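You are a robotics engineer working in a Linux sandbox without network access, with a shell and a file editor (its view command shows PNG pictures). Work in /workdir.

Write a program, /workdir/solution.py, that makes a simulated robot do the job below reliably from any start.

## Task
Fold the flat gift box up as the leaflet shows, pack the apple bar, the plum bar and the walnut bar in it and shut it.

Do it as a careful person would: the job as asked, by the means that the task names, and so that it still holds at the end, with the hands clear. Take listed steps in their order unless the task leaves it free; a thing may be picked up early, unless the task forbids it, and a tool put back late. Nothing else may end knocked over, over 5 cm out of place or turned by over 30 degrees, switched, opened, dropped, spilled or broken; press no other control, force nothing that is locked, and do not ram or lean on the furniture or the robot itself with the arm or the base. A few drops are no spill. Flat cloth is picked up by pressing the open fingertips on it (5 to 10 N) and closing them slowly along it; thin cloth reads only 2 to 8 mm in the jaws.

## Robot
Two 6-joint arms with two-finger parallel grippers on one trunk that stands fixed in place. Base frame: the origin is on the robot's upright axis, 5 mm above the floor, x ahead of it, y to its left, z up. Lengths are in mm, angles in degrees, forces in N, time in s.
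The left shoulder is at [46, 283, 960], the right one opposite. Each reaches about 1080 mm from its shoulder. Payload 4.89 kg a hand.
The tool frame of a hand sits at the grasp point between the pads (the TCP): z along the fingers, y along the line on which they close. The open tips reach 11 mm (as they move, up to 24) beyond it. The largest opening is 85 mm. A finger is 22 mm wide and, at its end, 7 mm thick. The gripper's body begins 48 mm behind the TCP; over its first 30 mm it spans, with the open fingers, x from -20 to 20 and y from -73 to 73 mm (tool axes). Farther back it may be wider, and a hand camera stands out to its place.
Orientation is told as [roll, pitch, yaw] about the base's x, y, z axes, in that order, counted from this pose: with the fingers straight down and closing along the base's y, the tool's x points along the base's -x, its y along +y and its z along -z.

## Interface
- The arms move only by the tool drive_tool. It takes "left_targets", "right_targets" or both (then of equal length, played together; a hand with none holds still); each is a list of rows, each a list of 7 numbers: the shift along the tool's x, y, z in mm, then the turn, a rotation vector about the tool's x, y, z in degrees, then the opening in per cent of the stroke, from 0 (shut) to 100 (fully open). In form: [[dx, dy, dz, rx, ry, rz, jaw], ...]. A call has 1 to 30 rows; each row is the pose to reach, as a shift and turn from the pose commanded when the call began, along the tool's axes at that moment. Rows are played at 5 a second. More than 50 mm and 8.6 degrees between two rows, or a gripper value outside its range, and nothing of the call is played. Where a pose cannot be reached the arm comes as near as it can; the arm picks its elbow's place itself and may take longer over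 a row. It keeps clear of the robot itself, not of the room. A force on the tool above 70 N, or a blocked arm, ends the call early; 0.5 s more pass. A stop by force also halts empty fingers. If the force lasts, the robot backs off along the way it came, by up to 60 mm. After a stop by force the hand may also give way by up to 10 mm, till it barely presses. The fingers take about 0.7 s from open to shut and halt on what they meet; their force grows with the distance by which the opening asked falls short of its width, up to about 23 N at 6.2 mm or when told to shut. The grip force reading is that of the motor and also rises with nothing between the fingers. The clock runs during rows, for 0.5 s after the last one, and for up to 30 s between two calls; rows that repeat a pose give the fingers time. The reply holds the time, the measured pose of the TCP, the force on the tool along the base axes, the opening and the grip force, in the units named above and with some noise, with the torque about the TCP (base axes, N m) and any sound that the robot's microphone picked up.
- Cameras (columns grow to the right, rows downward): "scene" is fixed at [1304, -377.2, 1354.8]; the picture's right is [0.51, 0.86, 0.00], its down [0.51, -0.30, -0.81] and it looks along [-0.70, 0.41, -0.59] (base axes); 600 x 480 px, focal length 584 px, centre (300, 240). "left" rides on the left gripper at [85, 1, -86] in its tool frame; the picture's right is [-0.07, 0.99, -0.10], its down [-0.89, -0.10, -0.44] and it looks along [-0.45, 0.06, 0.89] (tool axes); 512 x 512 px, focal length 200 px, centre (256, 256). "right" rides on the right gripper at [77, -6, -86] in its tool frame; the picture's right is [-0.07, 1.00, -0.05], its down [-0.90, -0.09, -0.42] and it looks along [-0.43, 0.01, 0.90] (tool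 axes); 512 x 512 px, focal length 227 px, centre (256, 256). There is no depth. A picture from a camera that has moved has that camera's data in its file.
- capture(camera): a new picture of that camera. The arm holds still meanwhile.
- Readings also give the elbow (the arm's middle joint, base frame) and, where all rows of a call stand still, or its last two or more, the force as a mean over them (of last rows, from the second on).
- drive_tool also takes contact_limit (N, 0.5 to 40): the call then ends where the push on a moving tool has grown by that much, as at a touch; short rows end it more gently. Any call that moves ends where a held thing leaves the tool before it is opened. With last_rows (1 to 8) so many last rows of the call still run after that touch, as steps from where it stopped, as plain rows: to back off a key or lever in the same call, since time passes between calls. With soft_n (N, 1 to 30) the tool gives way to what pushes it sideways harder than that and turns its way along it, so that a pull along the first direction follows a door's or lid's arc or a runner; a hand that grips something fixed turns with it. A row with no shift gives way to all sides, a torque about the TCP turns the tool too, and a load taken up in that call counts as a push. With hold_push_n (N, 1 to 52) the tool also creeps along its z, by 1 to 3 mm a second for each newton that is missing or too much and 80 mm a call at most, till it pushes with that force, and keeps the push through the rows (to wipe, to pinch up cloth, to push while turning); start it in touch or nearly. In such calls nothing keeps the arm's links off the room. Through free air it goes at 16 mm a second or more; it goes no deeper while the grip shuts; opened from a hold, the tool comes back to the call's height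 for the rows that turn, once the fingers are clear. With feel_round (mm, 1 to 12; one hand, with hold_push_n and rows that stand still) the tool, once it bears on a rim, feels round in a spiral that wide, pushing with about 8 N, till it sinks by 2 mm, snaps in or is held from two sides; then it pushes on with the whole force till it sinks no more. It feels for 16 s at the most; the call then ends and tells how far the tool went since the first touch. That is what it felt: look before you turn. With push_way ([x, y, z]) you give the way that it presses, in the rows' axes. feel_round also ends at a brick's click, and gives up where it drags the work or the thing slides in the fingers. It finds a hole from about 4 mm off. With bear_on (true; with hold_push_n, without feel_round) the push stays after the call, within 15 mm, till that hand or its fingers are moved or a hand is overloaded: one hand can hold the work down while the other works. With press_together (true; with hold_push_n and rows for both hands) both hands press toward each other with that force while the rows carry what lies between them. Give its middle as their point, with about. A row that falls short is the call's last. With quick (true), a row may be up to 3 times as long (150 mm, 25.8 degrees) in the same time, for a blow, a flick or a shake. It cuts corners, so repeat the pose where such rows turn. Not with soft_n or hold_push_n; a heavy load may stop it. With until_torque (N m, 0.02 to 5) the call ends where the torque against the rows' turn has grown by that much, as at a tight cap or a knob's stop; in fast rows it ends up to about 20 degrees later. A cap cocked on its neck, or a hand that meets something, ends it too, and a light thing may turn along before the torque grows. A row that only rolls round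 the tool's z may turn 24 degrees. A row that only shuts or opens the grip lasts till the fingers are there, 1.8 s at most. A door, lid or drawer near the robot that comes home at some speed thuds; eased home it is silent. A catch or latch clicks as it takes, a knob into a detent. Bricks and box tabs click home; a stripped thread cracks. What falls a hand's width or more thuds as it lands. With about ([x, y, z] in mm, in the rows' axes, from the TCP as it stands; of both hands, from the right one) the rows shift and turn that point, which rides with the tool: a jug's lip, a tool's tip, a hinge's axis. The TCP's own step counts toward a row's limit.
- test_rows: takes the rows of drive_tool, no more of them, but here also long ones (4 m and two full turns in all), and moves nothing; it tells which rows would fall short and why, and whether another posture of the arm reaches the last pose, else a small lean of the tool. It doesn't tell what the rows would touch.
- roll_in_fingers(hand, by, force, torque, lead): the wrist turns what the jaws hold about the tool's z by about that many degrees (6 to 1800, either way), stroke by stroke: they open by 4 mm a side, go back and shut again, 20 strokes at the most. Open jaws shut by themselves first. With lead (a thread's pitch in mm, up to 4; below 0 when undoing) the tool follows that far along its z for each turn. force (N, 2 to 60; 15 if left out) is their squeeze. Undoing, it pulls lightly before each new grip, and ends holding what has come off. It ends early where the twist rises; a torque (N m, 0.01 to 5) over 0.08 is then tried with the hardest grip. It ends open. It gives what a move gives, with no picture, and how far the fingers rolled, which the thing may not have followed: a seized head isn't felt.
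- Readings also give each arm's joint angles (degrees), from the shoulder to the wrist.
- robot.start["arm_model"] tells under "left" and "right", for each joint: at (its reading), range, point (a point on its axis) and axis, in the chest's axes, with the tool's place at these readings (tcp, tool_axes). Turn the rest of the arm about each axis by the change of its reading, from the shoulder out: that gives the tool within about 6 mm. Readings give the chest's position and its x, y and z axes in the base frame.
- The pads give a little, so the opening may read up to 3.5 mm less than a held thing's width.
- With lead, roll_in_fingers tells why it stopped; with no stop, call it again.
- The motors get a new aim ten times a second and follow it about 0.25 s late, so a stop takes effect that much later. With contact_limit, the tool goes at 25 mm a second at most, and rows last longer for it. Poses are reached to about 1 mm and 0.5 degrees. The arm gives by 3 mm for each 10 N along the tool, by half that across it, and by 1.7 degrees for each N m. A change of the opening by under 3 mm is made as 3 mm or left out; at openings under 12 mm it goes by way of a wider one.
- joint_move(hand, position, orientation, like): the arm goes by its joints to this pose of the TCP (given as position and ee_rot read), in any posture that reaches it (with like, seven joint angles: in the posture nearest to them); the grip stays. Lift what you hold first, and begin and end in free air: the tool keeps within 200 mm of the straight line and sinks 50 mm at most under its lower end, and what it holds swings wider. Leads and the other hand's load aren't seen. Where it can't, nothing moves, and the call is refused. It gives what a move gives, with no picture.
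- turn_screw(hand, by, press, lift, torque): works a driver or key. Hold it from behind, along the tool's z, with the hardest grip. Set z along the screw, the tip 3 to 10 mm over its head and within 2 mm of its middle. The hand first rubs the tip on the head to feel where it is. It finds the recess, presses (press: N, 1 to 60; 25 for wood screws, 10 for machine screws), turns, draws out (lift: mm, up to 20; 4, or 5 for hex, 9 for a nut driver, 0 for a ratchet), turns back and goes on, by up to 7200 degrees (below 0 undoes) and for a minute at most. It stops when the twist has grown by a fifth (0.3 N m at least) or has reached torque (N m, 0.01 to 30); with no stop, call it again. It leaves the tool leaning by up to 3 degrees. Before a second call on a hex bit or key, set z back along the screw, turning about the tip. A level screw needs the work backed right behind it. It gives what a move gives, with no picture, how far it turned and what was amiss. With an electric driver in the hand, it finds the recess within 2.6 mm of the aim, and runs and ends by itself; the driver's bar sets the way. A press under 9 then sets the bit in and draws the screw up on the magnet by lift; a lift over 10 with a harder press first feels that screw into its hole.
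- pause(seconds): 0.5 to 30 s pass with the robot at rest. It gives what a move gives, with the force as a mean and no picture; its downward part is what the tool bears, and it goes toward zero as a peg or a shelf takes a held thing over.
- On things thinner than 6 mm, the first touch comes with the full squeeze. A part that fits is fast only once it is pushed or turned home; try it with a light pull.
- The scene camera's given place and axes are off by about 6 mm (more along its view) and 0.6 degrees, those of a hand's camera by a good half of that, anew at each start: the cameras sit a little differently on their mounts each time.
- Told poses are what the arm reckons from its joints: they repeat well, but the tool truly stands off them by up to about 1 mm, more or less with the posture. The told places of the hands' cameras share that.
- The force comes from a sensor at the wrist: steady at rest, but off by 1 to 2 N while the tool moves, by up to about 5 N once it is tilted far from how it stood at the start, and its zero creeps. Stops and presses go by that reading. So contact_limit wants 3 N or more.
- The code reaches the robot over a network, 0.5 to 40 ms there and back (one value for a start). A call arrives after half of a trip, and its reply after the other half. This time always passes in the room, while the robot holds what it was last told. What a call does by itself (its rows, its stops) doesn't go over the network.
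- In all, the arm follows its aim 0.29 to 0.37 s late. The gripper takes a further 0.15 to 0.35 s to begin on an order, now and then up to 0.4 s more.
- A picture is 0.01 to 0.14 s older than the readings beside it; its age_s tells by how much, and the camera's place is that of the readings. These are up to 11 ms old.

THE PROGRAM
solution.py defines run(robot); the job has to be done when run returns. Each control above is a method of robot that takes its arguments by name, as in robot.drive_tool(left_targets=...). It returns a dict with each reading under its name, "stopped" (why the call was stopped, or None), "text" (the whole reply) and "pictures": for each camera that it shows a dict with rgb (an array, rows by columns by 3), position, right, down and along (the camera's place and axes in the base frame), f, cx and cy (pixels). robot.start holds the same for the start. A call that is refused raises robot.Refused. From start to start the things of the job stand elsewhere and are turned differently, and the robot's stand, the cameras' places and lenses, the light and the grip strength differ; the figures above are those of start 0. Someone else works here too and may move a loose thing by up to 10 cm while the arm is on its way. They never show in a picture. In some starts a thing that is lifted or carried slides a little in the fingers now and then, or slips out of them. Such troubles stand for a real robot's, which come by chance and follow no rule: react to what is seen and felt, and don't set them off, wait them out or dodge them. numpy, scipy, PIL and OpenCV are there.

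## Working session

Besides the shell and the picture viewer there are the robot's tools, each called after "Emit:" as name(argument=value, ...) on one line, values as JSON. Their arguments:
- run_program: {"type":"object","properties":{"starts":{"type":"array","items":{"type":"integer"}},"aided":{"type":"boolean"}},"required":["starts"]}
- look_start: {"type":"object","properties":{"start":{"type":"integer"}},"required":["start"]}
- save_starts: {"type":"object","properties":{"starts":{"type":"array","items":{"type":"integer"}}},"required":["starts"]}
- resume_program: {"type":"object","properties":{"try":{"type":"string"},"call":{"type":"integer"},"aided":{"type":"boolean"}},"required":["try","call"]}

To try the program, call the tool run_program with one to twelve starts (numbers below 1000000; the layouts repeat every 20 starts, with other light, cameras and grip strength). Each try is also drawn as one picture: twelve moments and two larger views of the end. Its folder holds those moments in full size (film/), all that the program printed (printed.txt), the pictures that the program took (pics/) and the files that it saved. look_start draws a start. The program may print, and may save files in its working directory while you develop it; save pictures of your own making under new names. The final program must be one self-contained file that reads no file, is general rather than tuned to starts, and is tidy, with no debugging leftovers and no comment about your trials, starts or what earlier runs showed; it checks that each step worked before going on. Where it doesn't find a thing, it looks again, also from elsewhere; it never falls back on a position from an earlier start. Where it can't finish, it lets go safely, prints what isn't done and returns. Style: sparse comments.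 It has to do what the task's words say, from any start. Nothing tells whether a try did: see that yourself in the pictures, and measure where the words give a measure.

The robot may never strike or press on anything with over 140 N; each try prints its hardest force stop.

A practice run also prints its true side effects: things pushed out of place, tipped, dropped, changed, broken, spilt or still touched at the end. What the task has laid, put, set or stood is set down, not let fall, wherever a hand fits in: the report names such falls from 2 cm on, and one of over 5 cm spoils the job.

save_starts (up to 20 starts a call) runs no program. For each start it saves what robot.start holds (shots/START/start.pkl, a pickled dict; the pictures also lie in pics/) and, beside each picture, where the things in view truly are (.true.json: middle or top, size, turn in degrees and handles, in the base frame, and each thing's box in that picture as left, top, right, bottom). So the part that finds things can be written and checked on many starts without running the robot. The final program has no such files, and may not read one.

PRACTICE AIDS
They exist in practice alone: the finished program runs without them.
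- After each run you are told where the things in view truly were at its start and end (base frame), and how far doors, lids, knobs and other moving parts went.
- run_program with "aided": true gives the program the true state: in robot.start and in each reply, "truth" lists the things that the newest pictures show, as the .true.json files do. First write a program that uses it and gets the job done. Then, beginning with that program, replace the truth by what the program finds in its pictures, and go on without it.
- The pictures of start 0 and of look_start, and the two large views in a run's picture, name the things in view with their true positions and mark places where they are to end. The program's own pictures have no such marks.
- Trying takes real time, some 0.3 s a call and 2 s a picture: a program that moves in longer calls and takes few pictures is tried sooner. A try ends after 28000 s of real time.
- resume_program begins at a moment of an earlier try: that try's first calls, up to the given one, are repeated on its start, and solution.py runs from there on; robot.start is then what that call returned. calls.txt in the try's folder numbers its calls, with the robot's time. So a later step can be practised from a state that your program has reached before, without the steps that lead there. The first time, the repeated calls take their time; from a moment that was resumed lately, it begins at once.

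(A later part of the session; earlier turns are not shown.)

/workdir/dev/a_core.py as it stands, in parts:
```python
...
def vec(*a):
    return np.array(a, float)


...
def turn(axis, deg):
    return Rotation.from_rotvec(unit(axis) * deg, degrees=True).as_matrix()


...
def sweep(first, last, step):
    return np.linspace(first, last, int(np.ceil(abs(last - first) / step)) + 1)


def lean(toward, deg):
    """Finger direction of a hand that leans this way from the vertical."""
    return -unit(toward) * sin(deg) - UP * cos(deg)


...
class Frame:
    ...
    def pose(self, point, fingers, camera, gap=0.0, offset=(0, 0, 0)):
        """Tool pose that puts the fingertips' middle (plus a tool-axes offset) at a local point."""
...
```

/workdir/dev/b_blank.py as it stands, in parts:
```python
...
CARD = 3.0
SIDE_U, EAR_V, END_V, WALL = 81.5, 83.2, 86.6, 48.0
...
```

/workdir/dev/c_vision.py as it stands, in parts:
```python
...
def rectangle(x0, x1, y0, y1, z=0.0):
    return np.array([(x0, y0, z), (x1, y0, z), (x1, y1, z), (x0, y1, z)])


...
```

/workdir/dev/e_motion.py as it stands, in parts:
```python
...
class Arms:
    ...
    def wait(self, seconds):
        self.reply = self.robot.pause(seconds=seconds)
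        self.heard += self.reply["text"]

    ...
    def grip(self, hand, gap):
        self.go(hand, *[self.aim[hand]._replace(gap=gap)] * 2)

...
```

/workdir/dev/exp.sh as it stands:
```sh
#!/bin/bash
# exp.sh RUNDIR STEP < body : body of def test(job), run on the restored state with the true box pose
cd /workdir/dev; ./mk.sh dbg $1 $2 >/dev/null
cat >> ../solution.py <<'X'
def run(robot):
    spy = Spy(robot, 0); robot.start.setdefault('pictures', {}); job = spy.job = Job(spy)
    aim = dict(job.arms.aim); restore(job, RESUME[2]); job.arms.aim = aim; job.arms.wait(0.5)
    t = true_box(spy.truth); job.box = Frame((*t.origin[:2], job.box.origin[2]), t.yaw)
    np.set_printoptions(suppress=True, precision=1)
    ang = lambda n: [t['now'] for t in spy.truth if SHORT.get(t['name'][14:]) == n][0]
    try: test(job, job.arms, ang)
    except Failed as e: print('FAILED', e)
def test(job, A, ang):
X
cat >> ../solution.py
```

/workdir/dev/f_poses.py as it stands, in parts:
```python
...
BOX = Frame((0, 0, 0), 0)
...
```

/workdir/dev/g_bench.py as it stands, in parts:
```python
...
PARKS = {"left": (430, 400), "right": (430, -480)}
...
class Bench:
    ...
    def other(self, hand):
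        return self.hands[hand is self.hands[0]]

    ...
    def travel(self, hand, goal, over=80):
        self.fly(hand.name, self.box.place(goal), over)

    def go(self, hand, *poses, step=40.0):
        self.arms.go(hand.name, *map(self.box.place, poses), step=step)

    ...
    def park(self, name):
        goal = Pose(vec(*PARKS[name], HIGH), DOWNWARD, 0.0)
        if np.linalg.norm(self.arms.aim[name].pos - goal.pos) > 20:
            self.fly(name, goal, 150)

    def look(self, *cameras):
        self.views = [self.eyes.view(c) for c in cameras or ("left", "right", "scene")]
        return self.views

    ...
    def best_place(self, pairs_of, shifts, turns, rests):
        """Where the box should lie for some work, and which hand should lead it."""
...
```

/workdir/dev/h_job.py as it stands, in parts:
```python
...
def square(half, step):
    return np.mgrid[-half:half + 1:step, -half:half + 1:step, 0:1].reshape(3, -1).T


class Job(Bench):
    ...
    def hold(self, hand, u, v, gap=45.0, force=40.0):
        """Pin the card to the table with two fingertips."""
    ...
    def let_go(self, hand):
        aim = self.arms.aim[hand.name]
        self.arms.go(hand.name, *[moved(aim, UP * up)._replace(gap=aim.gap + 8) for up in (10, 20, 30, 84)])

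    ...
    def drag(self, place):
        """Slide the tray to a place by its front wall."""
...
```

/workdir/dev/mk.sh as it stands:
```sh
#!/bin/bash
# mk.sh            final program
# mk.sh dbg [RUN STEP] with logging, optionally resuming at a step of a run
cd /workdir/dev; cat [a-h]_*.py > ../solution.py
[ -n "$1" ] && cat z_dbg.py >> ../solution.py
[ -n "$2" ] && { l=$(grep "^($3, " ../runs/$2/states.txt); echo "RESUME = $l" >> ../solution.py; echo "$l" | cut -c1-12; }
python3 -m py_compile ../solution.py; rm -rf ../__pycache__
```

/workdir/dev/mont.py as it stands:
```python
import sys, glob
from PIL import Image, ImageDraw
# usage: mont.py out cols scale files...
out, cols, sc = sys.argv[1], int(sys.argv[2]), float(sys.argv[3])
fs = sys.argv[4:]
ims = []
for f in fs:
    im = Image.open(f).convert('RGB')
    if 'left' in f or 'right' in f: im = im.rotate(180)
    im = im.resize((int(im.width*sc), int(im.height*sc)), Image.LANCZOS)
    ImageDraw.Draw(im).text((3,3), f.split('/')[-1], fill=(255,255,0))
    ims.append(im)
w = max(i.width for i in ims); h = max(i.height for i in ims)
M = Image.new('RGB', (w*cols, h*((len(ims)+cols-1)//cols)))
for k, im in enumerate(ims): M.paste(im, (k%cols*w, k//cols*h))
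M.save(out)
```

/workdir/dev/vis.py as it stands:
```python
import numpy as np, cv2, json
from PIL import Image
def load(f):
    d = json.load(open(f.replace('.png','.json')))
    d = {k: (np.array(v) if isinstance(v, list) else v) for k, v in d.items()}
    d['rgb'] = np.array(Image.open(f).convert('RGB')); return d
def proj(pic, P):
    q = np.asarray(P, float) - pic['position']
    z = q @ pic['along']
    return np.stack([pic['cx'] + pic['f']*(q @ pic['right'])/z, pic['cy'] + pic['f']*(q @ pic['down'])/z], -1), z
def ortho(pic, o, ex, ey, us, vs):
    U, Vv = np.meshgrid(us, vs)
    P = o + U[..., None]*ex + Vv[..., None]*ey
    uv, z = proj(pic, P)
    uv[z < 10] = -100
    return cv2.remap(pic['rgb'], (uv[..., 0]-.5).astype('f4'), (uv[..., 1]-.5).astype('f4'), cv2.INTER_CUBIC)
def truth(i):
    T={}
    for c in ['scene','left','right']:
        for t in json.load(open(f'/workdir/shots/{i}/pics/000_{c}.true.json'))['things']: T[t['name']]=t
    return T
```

View /tmp/m.png

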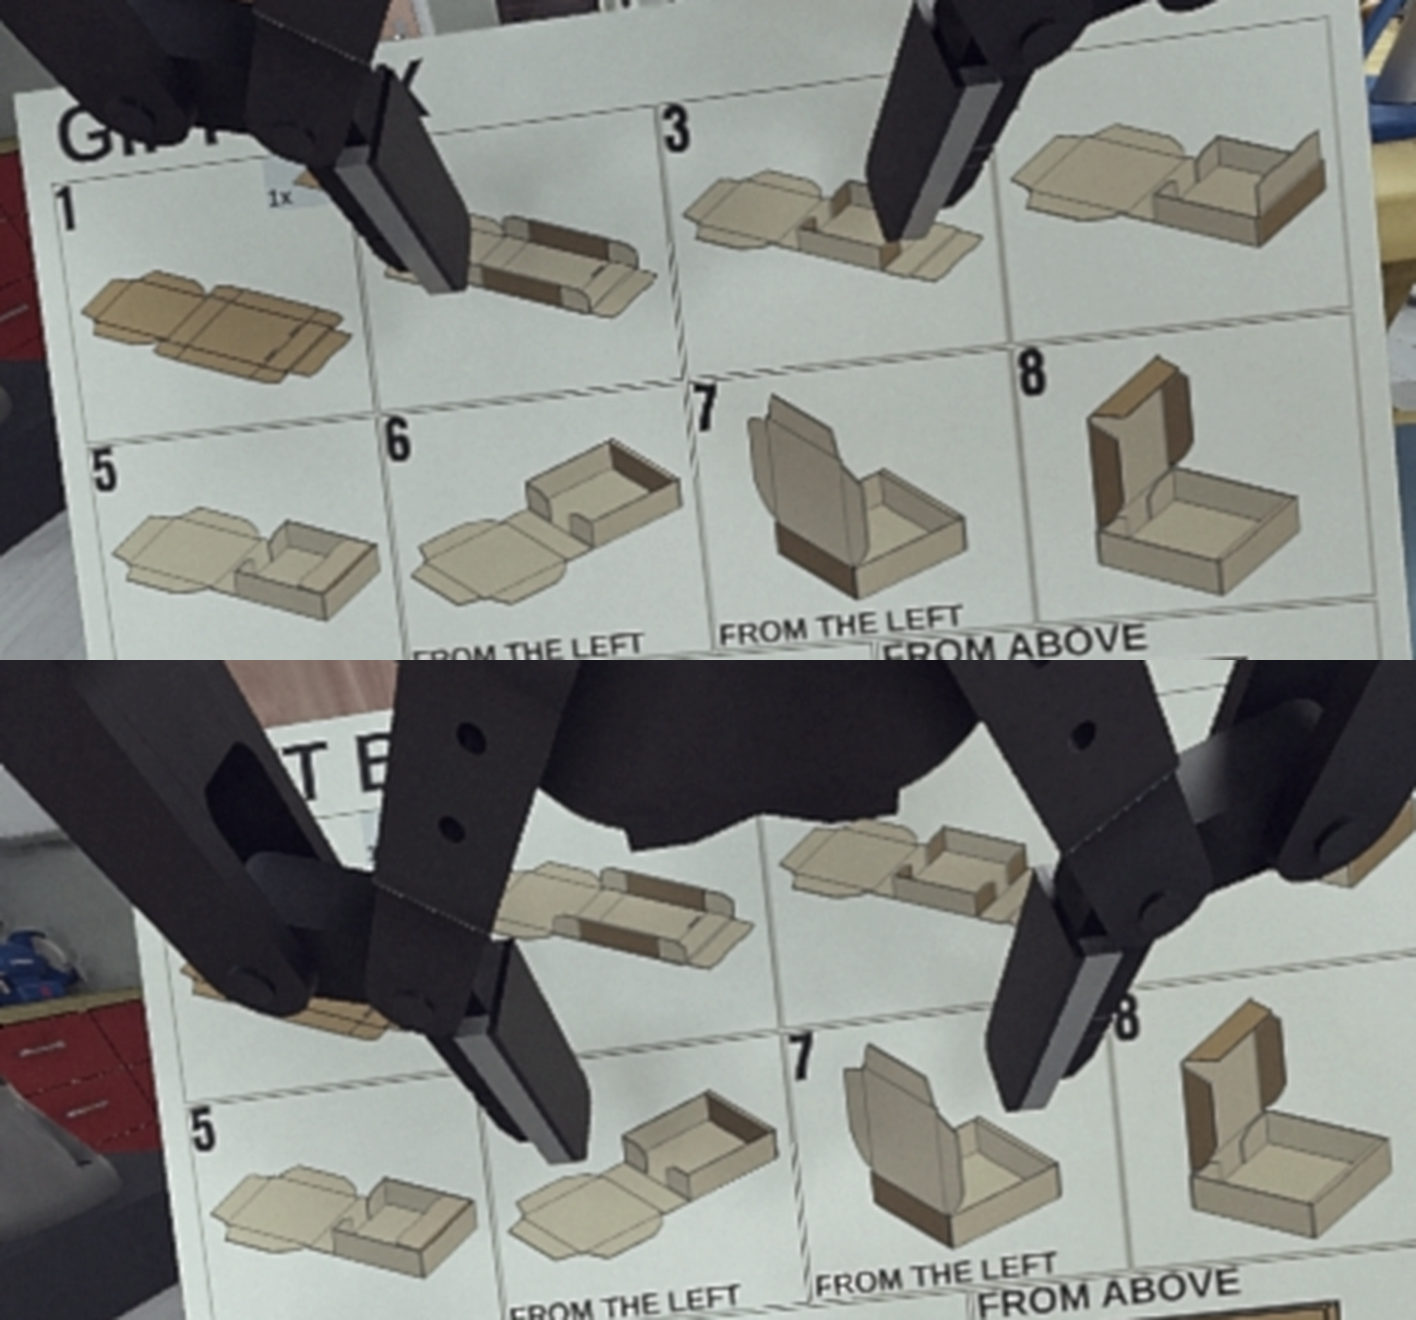

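```bash
cd /workdir/dev; mkdir -p old/v1 && cp [a-h]_*.py z_dbg.py mock.py old/v1/; cut -c1-12 ../runs/039_start33/states.txt; ./st 039_start33 7 80 170 | grep -v "agreement\|approach" | cut -c1-150; cat > /tmp/body.txt <<'X'
    def on_side(self, angle, w, gap):
        hinge, spin = vec(0, END_V, CARD / 2), turn(X, -angle)
        return BOX.pose(hinge + spin @ (vec(self.s * SIDE_U, -20, w) - hinge), spin @ lean(-Y, 40), -Y * self.far, gap)
    for name in PARKS: job.park(name)
    job.look()
    place, job.lead = job.best_place(lid_pairs, square(250, 25), range(-45, 46, 15), rectangle(-85, 85, -100, 240))
    lead, aid = job.lead, job.other(job.lead); job.aid = aid
    if place is not job.box: job.drag(place)
    job.hold(lead, 25, 200)
    job.travel(aid, on_side(aid, 0, 80, 30))
    job.go(aid, on_side(aid, 0, 26, 30), step=20)
    A.grip(aid.name, 0)
    for a in range(0, 90, 15): job.go(aid, *[on_side(aid, b, 26, 0) for b in sweep(a, a+15, 5)])
    A.wait(1)
    for a in range(90, 0, -15): job.go(aid, *[on_side(aid, b, 26, 0) for b in sweep(a, a-15, 5)])
    for _ in range(3): A.wait(2)
    A.grip(aid.name, 30)
    job.go(aid, on_side(aid, 0, 120, 30), step=20)
    A.wait(3); job.look('scene')
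    job.let_go(lead)
    A.wait(3); A.wait(20)
    job.look('scene')
X
./exp.sh 039_start33 4 < /tmp/body.txt
```

```text
(0, 0, {'box
(1, 24, {'bo
(2, 73, {'bo
(3, 118, {'b
(4, 169, {'b
(5, 184, {'b
(6, 198, {'b
(7, 209, {'b
(8, 279, {'b
(9, 296, {'b
STEP 7 209 folding the lid's wings and flap
   best_place (-25,0,0) 30 right
211 drag 365s l(-24,-83,77) F(0,-0,0) g32 |
   track 1.7 err(0'0,1'8,0'2,-0'1)
214 drag 366s l(-24,-83,24) F(-0,0,0) g32 | B(0,2,2,0d)
215 drag 368s l(-24,-83,23) F(-0,-0,0) g10 | B(0,1,2,0d) IW=89
216 drag 370s l(36,-101,24) F(-0,0,0) g10 | B(17,-16,2,29d) a(37,-55,13,-150d) p(22,-23,13,28d) w(-5,21,13,-151d)
217 drag 372s l(-24,-83,24) F(-0,-0,0) g30 | B(1,0,2,-1d) WT=90
218 drag 373s l(-24,-82,84) F(0,0,0) g30 |
219 hold 376s l(-135,200,93) F(0,0,0) |
220 hold 380s r(14,199,79) F(0,0,0) g45 |
   track 2.6 err(0'4,1'0,0'2,-0'1)
223 hold 381s r(14,200,10) F(0,0,-0) g45 |
224 hold 384s r(14,200,7) F(-0,-1,24) g48 |
225 hold 385s r(14,201,7) F(0,-3,36) g48 |
   track 0.5 err(0'1,0'9,0'5,-0'2)
228 pry 389s l(-132,230,37) F(-0,0,-0) |
229 feel_level 390s l(-132,230,0) F(0,0,1) |
230 feel_level 391s l(-132,230,0) F(-1,-3,8) |
231 pry 393s l(-126,231,0) F(-18,-0,5) |
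232 pry 394s l(-125,232,0) F(-22,1,5) |
233 pry 398s l(-110,233,31) F(-15,1,11) | p(3,-5,13,-2d) w(0,46,13,179d) LW=50
234 pry 399s l(-139,230,38) F(0,-0,0) | LW=23
   track 2.7 err(0'5,0'5,0'5,0'0)
238 fold_up 404s l(-77,230,26) F(-4,-0,2) | LW=115
239 fold_up 405s l(-77,230,26) F(-4,-0,2) r(14,200,7) F(7,-3,35) g50 |
240 fold_up 408s l(-132,230,72) F(0,0,0) | LW=62
   shows ('wing', -1) 0/142
242 let_go 409s r(12,198,75) F(1,0,-0) g54 |
243 hold 411s r(134,199,94) F(-0,0,-0) |
244 hold 414s l(-14,200,77) F(-0,-0,0) g45 |
   track 0.2 err(0'6,0'5,0'2,0'2)
247 hold 416s l(-14,200,9) F(-0,-0,0) g45 | B(1,0,2,1d)
248 hold 418s l(-14,201,7) F(-0,-2,22) g48 |
249 hold 419s l(-14,201,7) F(-0,-6,33) g49 |
   track 0.4 err(0'4,0'8,0'5,0'1)
252 pry 421s r(131,229,40) F(0,0,-0) |
253 feel_level 423s r(132,229,2) F(0,0,-0) |
254 feel_level 424s r(131,230,0) F(1,0,6) |
255 pry 426s r(125,231,0) F(19,3,0) |
256 pry 427s r(124,232,0) F(23,6,-0) | B(-1,2,2,0d) a(-1,-41,13,-179d) w(-3,45,13,-180d)
257 pry 431s r(108,232,31) F(15,2,11) | RW=52
258 pry 432s r(139,230,39) F(-0,0,-0) | RW=24
   track 3.0 err(-0'3,1'0,0'5,-0'0)
262 fold_up 437s r(76,230,27) F(6,1,-0) | RW=116
263 fold_up 439s l(-14,201,7) F(-9,-5,33) g50 r(76,230,27) F(5,1,-0) |
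264 fold_up 441s r(131,229,74) F(-0,0,-0) | RW=62
   shows ('wing', 1) 0/132
266 pry 444s r(19,352,39) F(0,0,-0) |
267 feel_level 445s r(19,352,2) F(-0,0,-0) |
268 feel_level 447s r(19,353,0) F(0,0,5) |
269 pry 449s r(22,347,2) F(2,22,-0) | B(-1,-1,2,-0d) a(-2,-45,13,180d) p(-0,-8,13,-1d) FLAP=3
270 pry 453s r(21,331,33) F(5,12,9) | FLAP=55
271 pry 454s r(19,360,39) F(0,0,-0) | FLAP=25
   track 3.4 err(1'3,-0'6,0'5,0'2)
275 fold_up 459s r(19,288,22) F(-0,2,1) | B(1,-1,2,0d) FLAP=137
276 fold_up 463s l(-13,201,7) F(-6,-6,33) g49 r(19,287,22) F(0,2,2) | FLAP=138
277 fold_up 465s r(19,352,75) F(-0,0,-0) | FLAP=78
   shows flap 0/28
279 let_go 467s l(-12,199,73) F(-0,-0,0) g53 |
STEP 8 279 raising the back wall
280 raise_back 470s l(-45,-82,78) F(-1,0,1) |
281 raise_back 474s r(33,302,75) F(0,1,-0) g50 |
   track 2.2 err(-0'4,-1'1,0'2,-0'2)
284 raise_back 475s l(-44,-82,56) F(-0,0,2) | B(-0,-1,2,0d)
285 raise_back 477s l(-45,-82,54) F(-1,-0,10) |
286 raise_back 478s l(-45,-82,53) F(-2,-0,16) |
287 raise_back 479s l(-45,-82,53) F(-2,-0,18) |
288 raise_back 480s r(34,296,17) F(0,-1,0) g3 | FLAP=90
289 raise_back 484s r(34,193,183) F(-2,-0,-0) g3 | FLAP=87 LID=14
290 raise_back 487s l(-45,-82,53) F(-1,-0,18) r(34,194,183) F(-1,-0,0) g3 | LID=13
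```

Emit:
resume_program(try="039_start33", call=169, aided=true)

```text
start 33: the program ran to its end; ended at 360 s after 62 calls; force stops 0; side effects: orchard box lid is still touched; orchard box left side is still touched; picture: runs/043_start33/film.png
truly, at the start (base frame, mm): flat gift box middle [523.0, -177.0, 744.0], turned -133.0 degrees; apple bar middle [694.0, -9.0, 752.0], turned 8.0 degrees; flat gift box inside top [524.0, -179.0, 745.0], turned -133.0 degrees; plum bar middle [499.0, 58.0, 752.0], turned -92.0 degrees; walnut bar middle [612.0, 71.0, 752.0], turned -12.0 degrees; leaflet middle [642.0, 228.0, 875.0], turned -9.0 degrees; flat gift box right side middle [452.0, -255.0, 744.0], turned to 0.0 degrees (shut 90.0, open 0.0); flat gift box right back ear middle [533.0, -330.0, 744.0], turned to 0.0 degrees (shut 90.0, open 0.0); flat gift box back wall middle [605.0, -253.0, 744.0], turned to -0.0 degrees (shut 90.0, open 0.0); flat gift box right front ear middle [369.0, -179.0, 744.0], turned to -0.0 degrees (shut 90.0, open 0.0); flat gift box front wall middle [442.0, -102.0, 744.0], turned to -0.0 degrees (shut 90.0, open 0.0); flat gift box left side middle [595.0, -100.0, 744.0], turned to -0.0 degrees (shut 90.0, open 0.0); flat gift box left front ear middle [512.0, -24.0, 744.0], turned to -0.0 degrees (shut 90.0, open 0.0); flat gift box wall top middle [422.0, -84.0, 744.0], turned to -0.0 degrees (shut 90.0, open 0.0); flat gift box right lid wing middle [620.0, -397.0, 744.0], turned to 0.0 degrees (shut 90.0, open 0.0); flat gift box left back ear middle [676.0, -175.0, 744.0], turned to 0.0 degrees (shut 90.0, open 0.0)
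truly, at the end (base frame, mm): flat gift box middle [563.0, -186.0, 826.0], turned -104.0 degrees; apple bar middle [694.0, -9.0, 752.0], turned 8.0 degrees; flat gift box inside top [565.0, -187.0, 825.0], turned -104.0 degrees; plum bar middle [500.0, 61.0, 752.0], turned -91.0 degrees; walnut bar middle [612.0, 71.0, 752.0], turned -12.0 degrees; flat gift box left side middle [606.0, -112.0, 834.0], turned to 88.7 degrees (shut 90.0, open 0.0); flat gift box lid middle [717.0, -225.0, 744.0], turned to -0.0 degrees (shut 90.0, open 0.0); flat gift box right lid wing middle [697.0, -319.0, 744.0], turned to 0.2 degrees (shut 90.0, open 0.0); flat gift box back wall middle [615.0, -199.0, 744.0], turned to 70.6 degrees (shut 90.0, open 0.0); flat gift box inner wall middle [560.0, -186.0, 909.0], turned to 92.0 degrees (shut 90.0, open 0.0); flat gift box wall top middle [580.0, -191.0, 920.0], turned to 87.1 degrees (shut 90.0, open 0.0); flat gift box right back ear middle [598.0, -251.0, 756.0], turned to 92.4 degrees (shut 90.0, open 0.0); flat gift box front wall middle [557.0, -185.0, 916.0], turned to 89.4 degrees (shut 90.0, open 0.0); flat gift box left back ear middle [626.0, -146.0, 756.0], turned to 90.7 degrees (shut 90.0, open 0.0); flat gift box lid flap middle [815.0, -250.0, 744.0], turned to 0.0 degrees (shut 90.0, open 0.0); flat gift box left lid wing middle [744.0, -133.0, 744.0], turned to 0.3 degrees (shut 90.0, open 0.0)
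truly, parts that move: flat gift box right side turns from 90 (shut) to 0 (open) degrees: 0 at the start, 0 to 155.4 on the way, 90.4 at the end; flat gift box right back ear turns from 90 (shut) to 0 (open) degrees: 0 at the start, -61 to 162 on the way, 92.4 at the end; flat gift box back wall turns from 90 (shut) to 0 (open) degrees: -0 at the start, -0.1 to 74.5 on the way, 70.6 at the end; flat gift box right front ear turns from 90 (shut) to 0 (open) degrees: -0 at the start, -61.1 to 152.9 on the way, 89.6 at the end; flat gift box front wall turns from 90 (shut) to 0 (open) degrees: -0 at the start, -0 to 90.6 on the way, 89.4 at the end; flat gift box left side turns from 90 (shut) to 0 (open) degrees: -0 at the start, -0 to 152.8 on the way, 88.7 at the end; flat gift box left front ear turns from 90 (shut) to 0 (open) degrees: -0 at the start, -51.9 to 152.5 on the way, 89.6 at the end; flat gift box wall top turns from 90 (shut) to 0 (open) degrees: -0 at the start, -0 to 93.7 on the way, 87.1 at the end
FAILED the left hand was held up
```

```bash
cd /workdir; d=$(ls -d runs/* | tail -1); echo $d; grep -v 'park\| cap ' $d/log.txt | sed 's/\.[0-9]\([,)]\)/\1/g' | cut -c1-180; rm -f /tmp/m.png; python3 dev/mont.py /tmp/m.png 4 0.55 $(ls $d/film/*.png | tail -8)
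```

```text
runs/043_start33
4 run 281s l(-134,0,93) F(0,0,0) r(134,2,94) F(-0,0,-1) |
   best_place (-25,0,0) 30 right
10 drag 297s l(-23,-82,79) F(-0,0,0) g34 |
   agreement 0.87
   track 1.3 err(-0'0,1'1,0'5,0'1)
13 drag 298s l(-24,-82,25) F(0,-0,0) g34 |
14 drag 300s l(-24,-82,24) F(0,0,0) g10 | IW=88
15 drag 302s l(37,-100,24) F(-0,-0,3) g10 | B(17,-16,2,30d)
16 drag 304s l(-23,-82,25) F(0,0,0) g30 | B(1,1,2,-0d) WT=90
17 drag 305s l(-24,-82,85) F(-0,-0,0) g30 |
18 hold 308s l(-135,200,94) F(0,0,0) |
19 hold 312s r(15,199,79) F(0,0,-0) g45 |
   agreement 0.89
   track 1.1 err(0'4,0'9,0'5,0'1)
22 hold 314s r(15,199,10) F(0,0,0) g45 |
23 hold 316s r(15,200,7) F(1,-2,22) g48 |
24 hold 318s r(15,200,7) F(0,-4,36) g49 |
   agreement 0.73
   track 0.4 err(0'3,1'2,0'5,0'1)
27 run 323s l(-81,-19,79) F(-0,0,1) g31 |
28 run 324s l(-81,-19,25) F(-0,0,1) g31 |
29 run 326s l(-81,-18,24) F(-0,1,2) g3 |
30 run 328s l(-81,-11,52) F(1,-2,1) g3 | B(0,3,25,0d,tilt13) LID=5 BW=8
31 run 329s l(-81,4,76) F(0,-6,2) g3 | B(0,12,47,0d,tilt28) BW=23
32 run 331s l(-81,26,95) F(1,-5,2) g3 | B(0,26,65,0d,tilt44) BW=40
33 run 332s l(-80,52,107) F(1,-3,2) g3 | B(0,43,78,0d,tilt59) LID=2 BW=57 LBE=91
34 run 334s l(-81,81,110) F(0,0,1) g3 | B(0,65,86,0d,tilt75) LID=0 BW=74 RBE=92
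35 run 335s l(-81,81,110) F(3,0,1) g3 | left hand out of reach, approached as far as the arm can: row 2 (row 2: joint 3 at its end (1 is at the shoulder); short by 12.0 mm and 5.0 
36 run 336s l(-81,81,110) F(3,0,1) g3 | left hand out of reach, approached as far as the arm can: row 1 (row 1: joint 3 at its end (1 is at the shoulder); short by 12.0 mm and 5.0 
37 run 336s l(-81,80,110) F(4,0,2) g3 | left hand out of reach, approached as far as the arm can: row 1 (row 1: joint 3 at its end (1 is at the shoulder); short by 12.0 mm and 5.0 
38 run 337s l(-81,80,110) F(5,0,2) g3 | left hand out of reach, approached as far as the arm can: row 1 (row 1: joint 3 at its end (1 is at the shoulder); short by 13.0 mm and 5.0 
39 run 338s l(-81,79,110) F(6,0,2) g3 | left hand out of reach, approached as far as the arm can: row 1 (row 1: joint 3 at its end (1 is at the shoulder); short by 13.0 mm and 5.0 
40 run 339s l(-81,79,110) F(6,0,2) g3 | left hand out of reach, approached as far as the arm can: row 1 (row 1: joint 3 at its end (1 is at the shoulder); short by 13.0 mm and 5.0 
41 run 340s l(-81,78,110) F(8,0,4) g3 | B(1,63,85,0d,tilt73) left hand out of reach, approached as far as the arm can: row 1 (row 1: joint 3 at its end (1 is at the shoulder); shor
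42 run 341s l(-81,78,110) F(9,-0,4) g3 | left hand out of reach, approached as far as the arm can: row 1 (row 1: joint 3 at its end (1 is at the shoulder); short by 13.0 mm and 5.0
43 run 342s l(-81,77,110) F(10,-0,4) g3 | BW=73 left hand out of reach, approached as far as the arm can: row 1 (row 1: joint 3 at its end (1 is at the shoulder); short by 14.0 mm 
44 run 343s l(-81,77,109) F(13,-0,4) g3 | left hand out of reach, approached as far as the arm can: row 1 (row 1: joint 3 at its end (1 is at the shoulder); short by 14.0 mm and 5.
45 run 344s l(-81,77,109) F(13,-0,6) g3 | left hand out of reach, approached as far as the arm can: row 1 (row 1: joint 3 at its end (1 is at the shoulder); short by 14.0 mm and 5.
46 run 345s l(-81,76,109) F(14,-0,7) g3 | left hand out of reach, approached as far as the arm can: row 1 (row 1: joint 3 at its end (1 is at the shoulder); short by 14.0 mm and 5.
47 run 346s l(-81,75,109) F(16,0,6) g3 | left hand out of reach, approached as far as the arm can: row 1 (row 1: joint 3 at its end (1 is at the shoulder); short by 14.0 mm and 5.0
48 run 347s l(-81,75,109) F(16,0,7) g3 | B(0,61,84,0d,tilt72) left hand out of reach, approached as far as the arm can: row 1 (row 1: joint 3 at its end (1 is at the shoulder); sho
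49 run 348s l(-82,75,109) F(17,0,7) g3 | BW=72 left hand out of reach, approached as far as the arm can: row 1 (row 1: joint 3 at its end (1 is at the shoulder); short by 15.0 mm a
50 run 349s l(-82,75,109) F(18,-0,9) g3 | left hand out of reach, approached as far as the arm can: row 1 (row 1: joint 3 at its end (1 is at the shoulder); short by 15.0 mm and 4.
51 run 350s l(-82,75,109) F(18,0,9) g3 | left hand out of reach, approached as far as the arm can: row 1 (row 1: joint 3 at its end (1 is at the shoulder); short by 15.0 mm and 4.0
52 run 351s l(-83,74,109) F(18,-0,9) g3 | B(-2,60,84,-1d,tilt72) IW=90 WT=90 left hand out of reach, approached as far as the arm can: row 1 (row 1: joint 3 at its end (1 is at the
53 run 352s l(-83,74,109) F(19,-0,9) g3 | left hand out of reach, approached as far as the arm can: row 1 (row 1: joint 3 at its end (1 is at the shoulder); short by 15.0 mm and 4.
54 run 352s l(-83,74,109) F(19,0,9) g3 | left hand out of reach, approached as far as the arm can: row 1 (row 1: joint 3 at its end (1 is at the shoulder); short by 15.0 mm and 4.0
55 run 353s l(-84,74,109) F(20,-0,12) g3 | LS=89 left hand out of reach, approached as far as the arm can: row 1 (row 1: joint 3 at its end (1 is at the shoulder); short by 15.0 mm
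56 run 354s l(-84,73,108) F(20,-0,11) g3 | IW=91 WT=89 left hand out of reach, approached as far as the arm can: row 1 (row 1: joint 3 at its end (1 is at the shoulder); short by 1
57 run 355s l(-84,73,108) F(20,-0,11) g3 | left hand out of reach, approached as far as the arm can: row 1 (row 1: joint 3 at its end (1 is at the shoulder); short by 16.0 mm and 4
58 run 356s l(-85,73,109) F(20,-0,12) g3 | B(-4,59,84,-1d,tilt71) BW=71 left hand out of reach, approached as far as the arm can: row 1 (row 1: joint 3 at its end (1 is at the shou
59 run 357s l(-85,73,109) F(19,-0,12) g3 | left hand out of reach, approached as far as the arm can: row 1 (row 1: joint 3 at its end (1 is at the shoulder); short by 16.0 mm and 4
60 run 358s l(-85,72,108) F(23,-1,14) g3 | left hand out of reach, approached as far as the arm can: row 1 (row 1: joint 3 at its end (1 is at the shoulder); short by 16.0 mm and 4
61 run 359s l(-85,72,108) F(22,-0,14) g3 | IW=92 WT=87 left hand out of reach, approached as far as the arm can: row 1 (row 1: joint 3 at its end (1 is at the shoulder); short by 1
62 run 360s l(-85,72,108) F(22,-0,14) g3 | left hand out of reach, approached as far as the arm can: row 1 (row 1: joint 3 at its end (1 is at the shoulder); short by 32.0 mm and 8
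```

View /tmp/m.png

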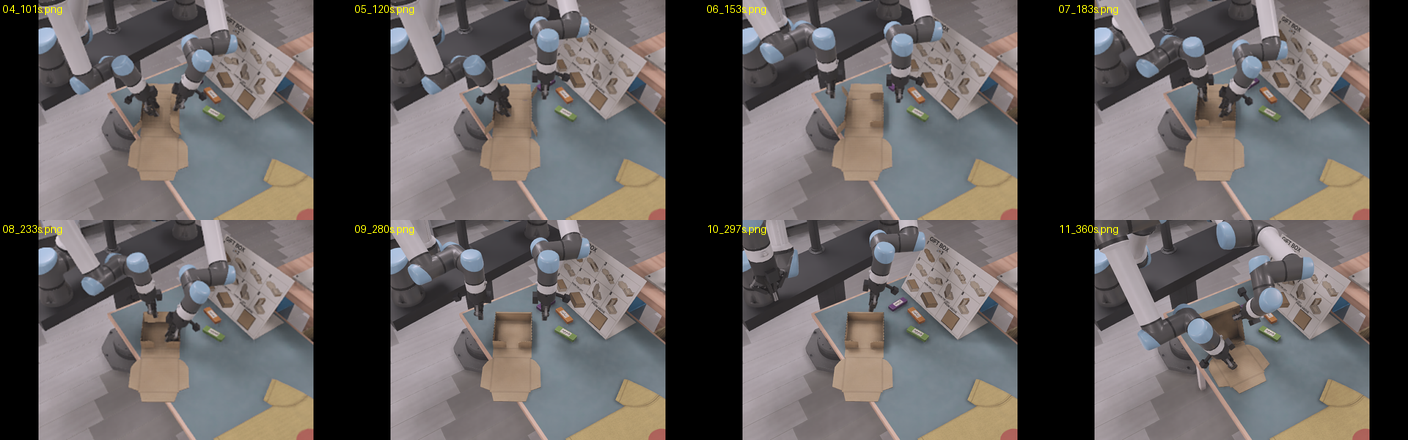

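```bash
cd /workdir/dev; sed -i 's/spin @ lean(-Y, 40), -Y \* self.far/lean(-Y, 45 - 0.75 * angle), -Y * self.far/' /tmp/body.txt; ./exp.sh 039_start33 4 < /tmp/body.txt
```

```text
(no output)
```

Emit:
resume_program(try="039_start33", call=169, aided=true)

```text
start 33: the program ran to its end; ended at 386 s after 53 calls; force stops 0; side effects: none; picture: runs/044_start33/film.png
truly, at the start (base frame, mm): flat gift box middle [523.0, -177.0, 744.0], turned -133.0 degrees; apple bar middle [694.0, -9.0, 752.0], turned 8.0 degrees; flat gift box inside top [524.0, -179.0, 745.0], turned -133.0 degrees; plum bar middle [499.0, 58.0, 752.0], turned -92.0 degrees; walnut bar middle [612.0, 71.0, 752.0], turned -12.0 degrees; leaflet middle [642.0, 228.0, 875.0], turned -9.0 degrees; flat gift box right side middle [452.0, -255.0, 744.0], turned to 0.0 degrees (shut 90.0, open 0.0); flat gift box right back ear middle [533.0, -330.0, 744.0], turned to 0.0 degrees (shut 90.0, open 0.0); flat gift box back wall middle [605.0, -253.0, 744.0], turned to -0.0 degrees (shut 90.0, open 0.0); flat gift box right front ear middle [369.0, -179.0, 744.0], turned to -0.0 degrees (shut 90.0, open 0.0); flat gift box front wall middle [442.0, -102.0, 744.0], turned to -0.0 degrees (shut 90.0, open 0.0); flat gift box left side middle [595.0, -100.0, 744.0], turned to -0.0 degrees (shut 90.0, open 0.0); flat gift box left front ear middle [512.0, -24.0, 744.0], turned to -0.0 degrees (shut 90.0, open 0.0); flat gift box wall top middle [422.0, -84.0, 744.0], turned to -0.0 degrees (shut 90.0, open 0.0); flat gift box right lid wing middle [620.0, -397.0, 744.0], turned to 0.0 degrees (shut 90.0, open 0.0); flat gift box left back ear middle [676.0, -175.0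, 744.0], turned to 0.0 degrees (shut 90.0, open 0.0)
truly, at the end (base frame, mm): flat gift box middle [507.0, -177.0, 744.0], turned -103.0 degrees; apple bar middle [694.0, -9.0, 752.0], turned 8.0 degrees; flat gift box inside top [509.0, -178.0, 745.0], turned -103.0 degrees; plum bar middle [500.0, 61.0, 752.0], turned -91.0 degrees; walnut bar middle [612.0, 71.0, 752.0], turned -12.0 degrees; flat gift box lid middle [718.0, -227.0, 744.0], turned to -0.4 degrees (shut 90.0, open 0.0); flat gift box left side middle [526.0, -98.0, 768.0], turned to 89.8 degrees (shut 90.0, open 0.0); flat gift box right lid wing middle [699.0, -320.0, 744.0], turned to 0.2 degrees (shut 90.0, open 0.0); flat gift box wall top middle [426.0, -158.0, 792.0], turned to 90.5 degrees (shut 90.0, open 0.0); flat gift box back wall middle [615.0, -202.0, 744.0], turned to 0.3 degrees (shut 90.0, open 0.0); flat gift box right back ear middle [575.0, -249.0, 768.0], turned to 92.4 degrees (shut 90.0, open 0.0); flat gift box inner wall middle [430.0, -159.0, 768.0], turned to 88.7 degrees (shut 90.0, open 0.0); flat gift box lid flap middle [816.0, -250.0, 744.0], turned to 0.0 degrees (shut 90.0, open 0.0); flat gift box left lid wing middle [743.0, -134.0, 744.0], turned to 0.1 degrees (shut 90.0, open 0.0); flat gift box left back ear middle [600.0, -143.0, 768.0], turned to 90.7 degrees (shut 90.0, open 0.0); flat gift box right side middle [489.0, -256.0, 768.0], turned to 90.4 degrees (shut 90.0, open 0.0)
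truly, parts that move: flat gift box right side turns from 90 (shut) to 0 (open) degrees: 0 at the start, 0 to 90.4 on the way, 90.4 at the end; flat gift box right back ear turns from 90 (shut) to 0 (open) degrees: 0 at the start, 0 to 93.6 on the way, 92.4 at the end; flat gift box back wall turns from 90 (shut) to 0 (open) degrees: -0 at the start, -0.1 to 81.9 on the way, 0.3 at the end; flat gift box right front ear turns from 90 (shut) to 0 (open) degrees: -0 at the start, -0 to -0 on the way, -0 at the end; flat gift box front wall turns from 90 (shut) to 0 (open) degrees: -0 at the start, -0 to 89.6 on the way, 89.4 at the end; flat gift box left side turns from 90 (shut) to 0 (open) degrees: -0 at the start, -0 to 89.9 on the way, 89.8 at the end; flat gift box left front ear turns from 90 (shut) to 0 (open) degrees: -0 at the start, -0 to 89.6 on the way, 89.6 at the end; flat gift box wall top turns from 90 (shut) to 0 (open) degrees: -0 at the start, -0 to 92.3 on the way, 90.5 at the end
```

```bash
cd /workdir; d=$(ls -d runs/* | tail -1); echo $d; sed -n '/^27 /,$p' $d/log.txt | sed 's/\.[0-9]\([,)]\)/\1/g' | cut -c1-180 | head -40
```

```text
runs/044_start33
27 run 322s l(-81,-19,79) F(-1,0,1) g30 |
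28 run 324s l(-81,-19,25) F(-1,0,1) g30 |
29 run 325s l(-80,-18,24) F(1,1,2) g3 |
30 run 327s l(-81,-11,51) F(0,-3,1) g3 | B(1,3,25,0d,tilt12) LID=7 BW=5
31 run 328s l(-80,4,76) F(0,-7,3) g3 | B(-0,11,47,0d,tilt27) BW=20
32 run 330s l(-81,25,93) F(1,-8,3) g3 | B(0,24,64,0d,tilt42) LID=5 BW=37
33 run 331s l(-81,50,106) F(1,-8,2) g3 | B(1,39,77,0d,tilt56) BW=51 LBE=91
34 run 332s l(-81,79,111) F(0,-7,2) g3 | B(0,58,86,0d,tilt70) LID=3 BW=66 RBE=93
35 run 334s l(-81,106,108) F(-1,-7,1) g3 | B(1,78,89,0d,tilt83) LID=2 BW=82
36 run 336s l(-81,106,108) F(-1,-6,1) g3 r(16,200,7) F(-0,-4,35) g49 |
37 run 337s l(-81,84,111) F(-0,2,-0) g3 | B(0,59,86,0d,tilt71) LID=3 BW=68
38 run 338s l(-81,55,105) F(-0,2,0) g3 | B(1,39,74,0d,tilt55) LID=1 BW=54
39 run 340s l(-81,30,93) F(-1,3,0) g3 | B(1,22,59,0d,tilt41) BW=40
40 run 342s l(-81,8,75) F(0,4,0) g3 | B(0,10,40,0d,tilt25) BW=25
41 run 343s l(-81,-8,52) F(-1,4,1) g3 | B(-0,3,18,0d,tilt11) LID=0 BW=11
42 run 344s l(-81,-16,32) F(-1,8,16) g3 | B(0,1,2,0d) BW=-0
43 run 347s l(-81,-16,32) F(-0,8,16) g3 r(16,200,7) F(-0,-3,35) g49 |
44 run 350s l(-81,-16,32) F(-0,8,16) g3 r(16,200,7) F(0,-4,35) g49 |
45 run 352s l(-81,-16,32) F(-1,8,16) g3 r(16,200,6) F(-0,-4,35) g49 |
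46 run 355s l(-81,-17,32) F(-1,0,2) g30 |
47 run 356s l(-81,-19,119) F(-1,0,1) g30 |
48 run 360s l(-81,-19,119) F(-1,0,1) g30 r(16,200,6) F(0,-4,35) g49 |
49 run cap scene |
50 let_go 362s r(16,199,75) F(1,-0,-0) g53 |
51 run 365s l(-81,-18,119) F(-1,0,1) g30 r(16,199,75) F(0,-0,-0) g53 |
52 run 386s l(-81,-18,119) F(-1,0,1) g30 r(16,199,75) F(0,-0,-0) g53 |
53 run cap scene |
```

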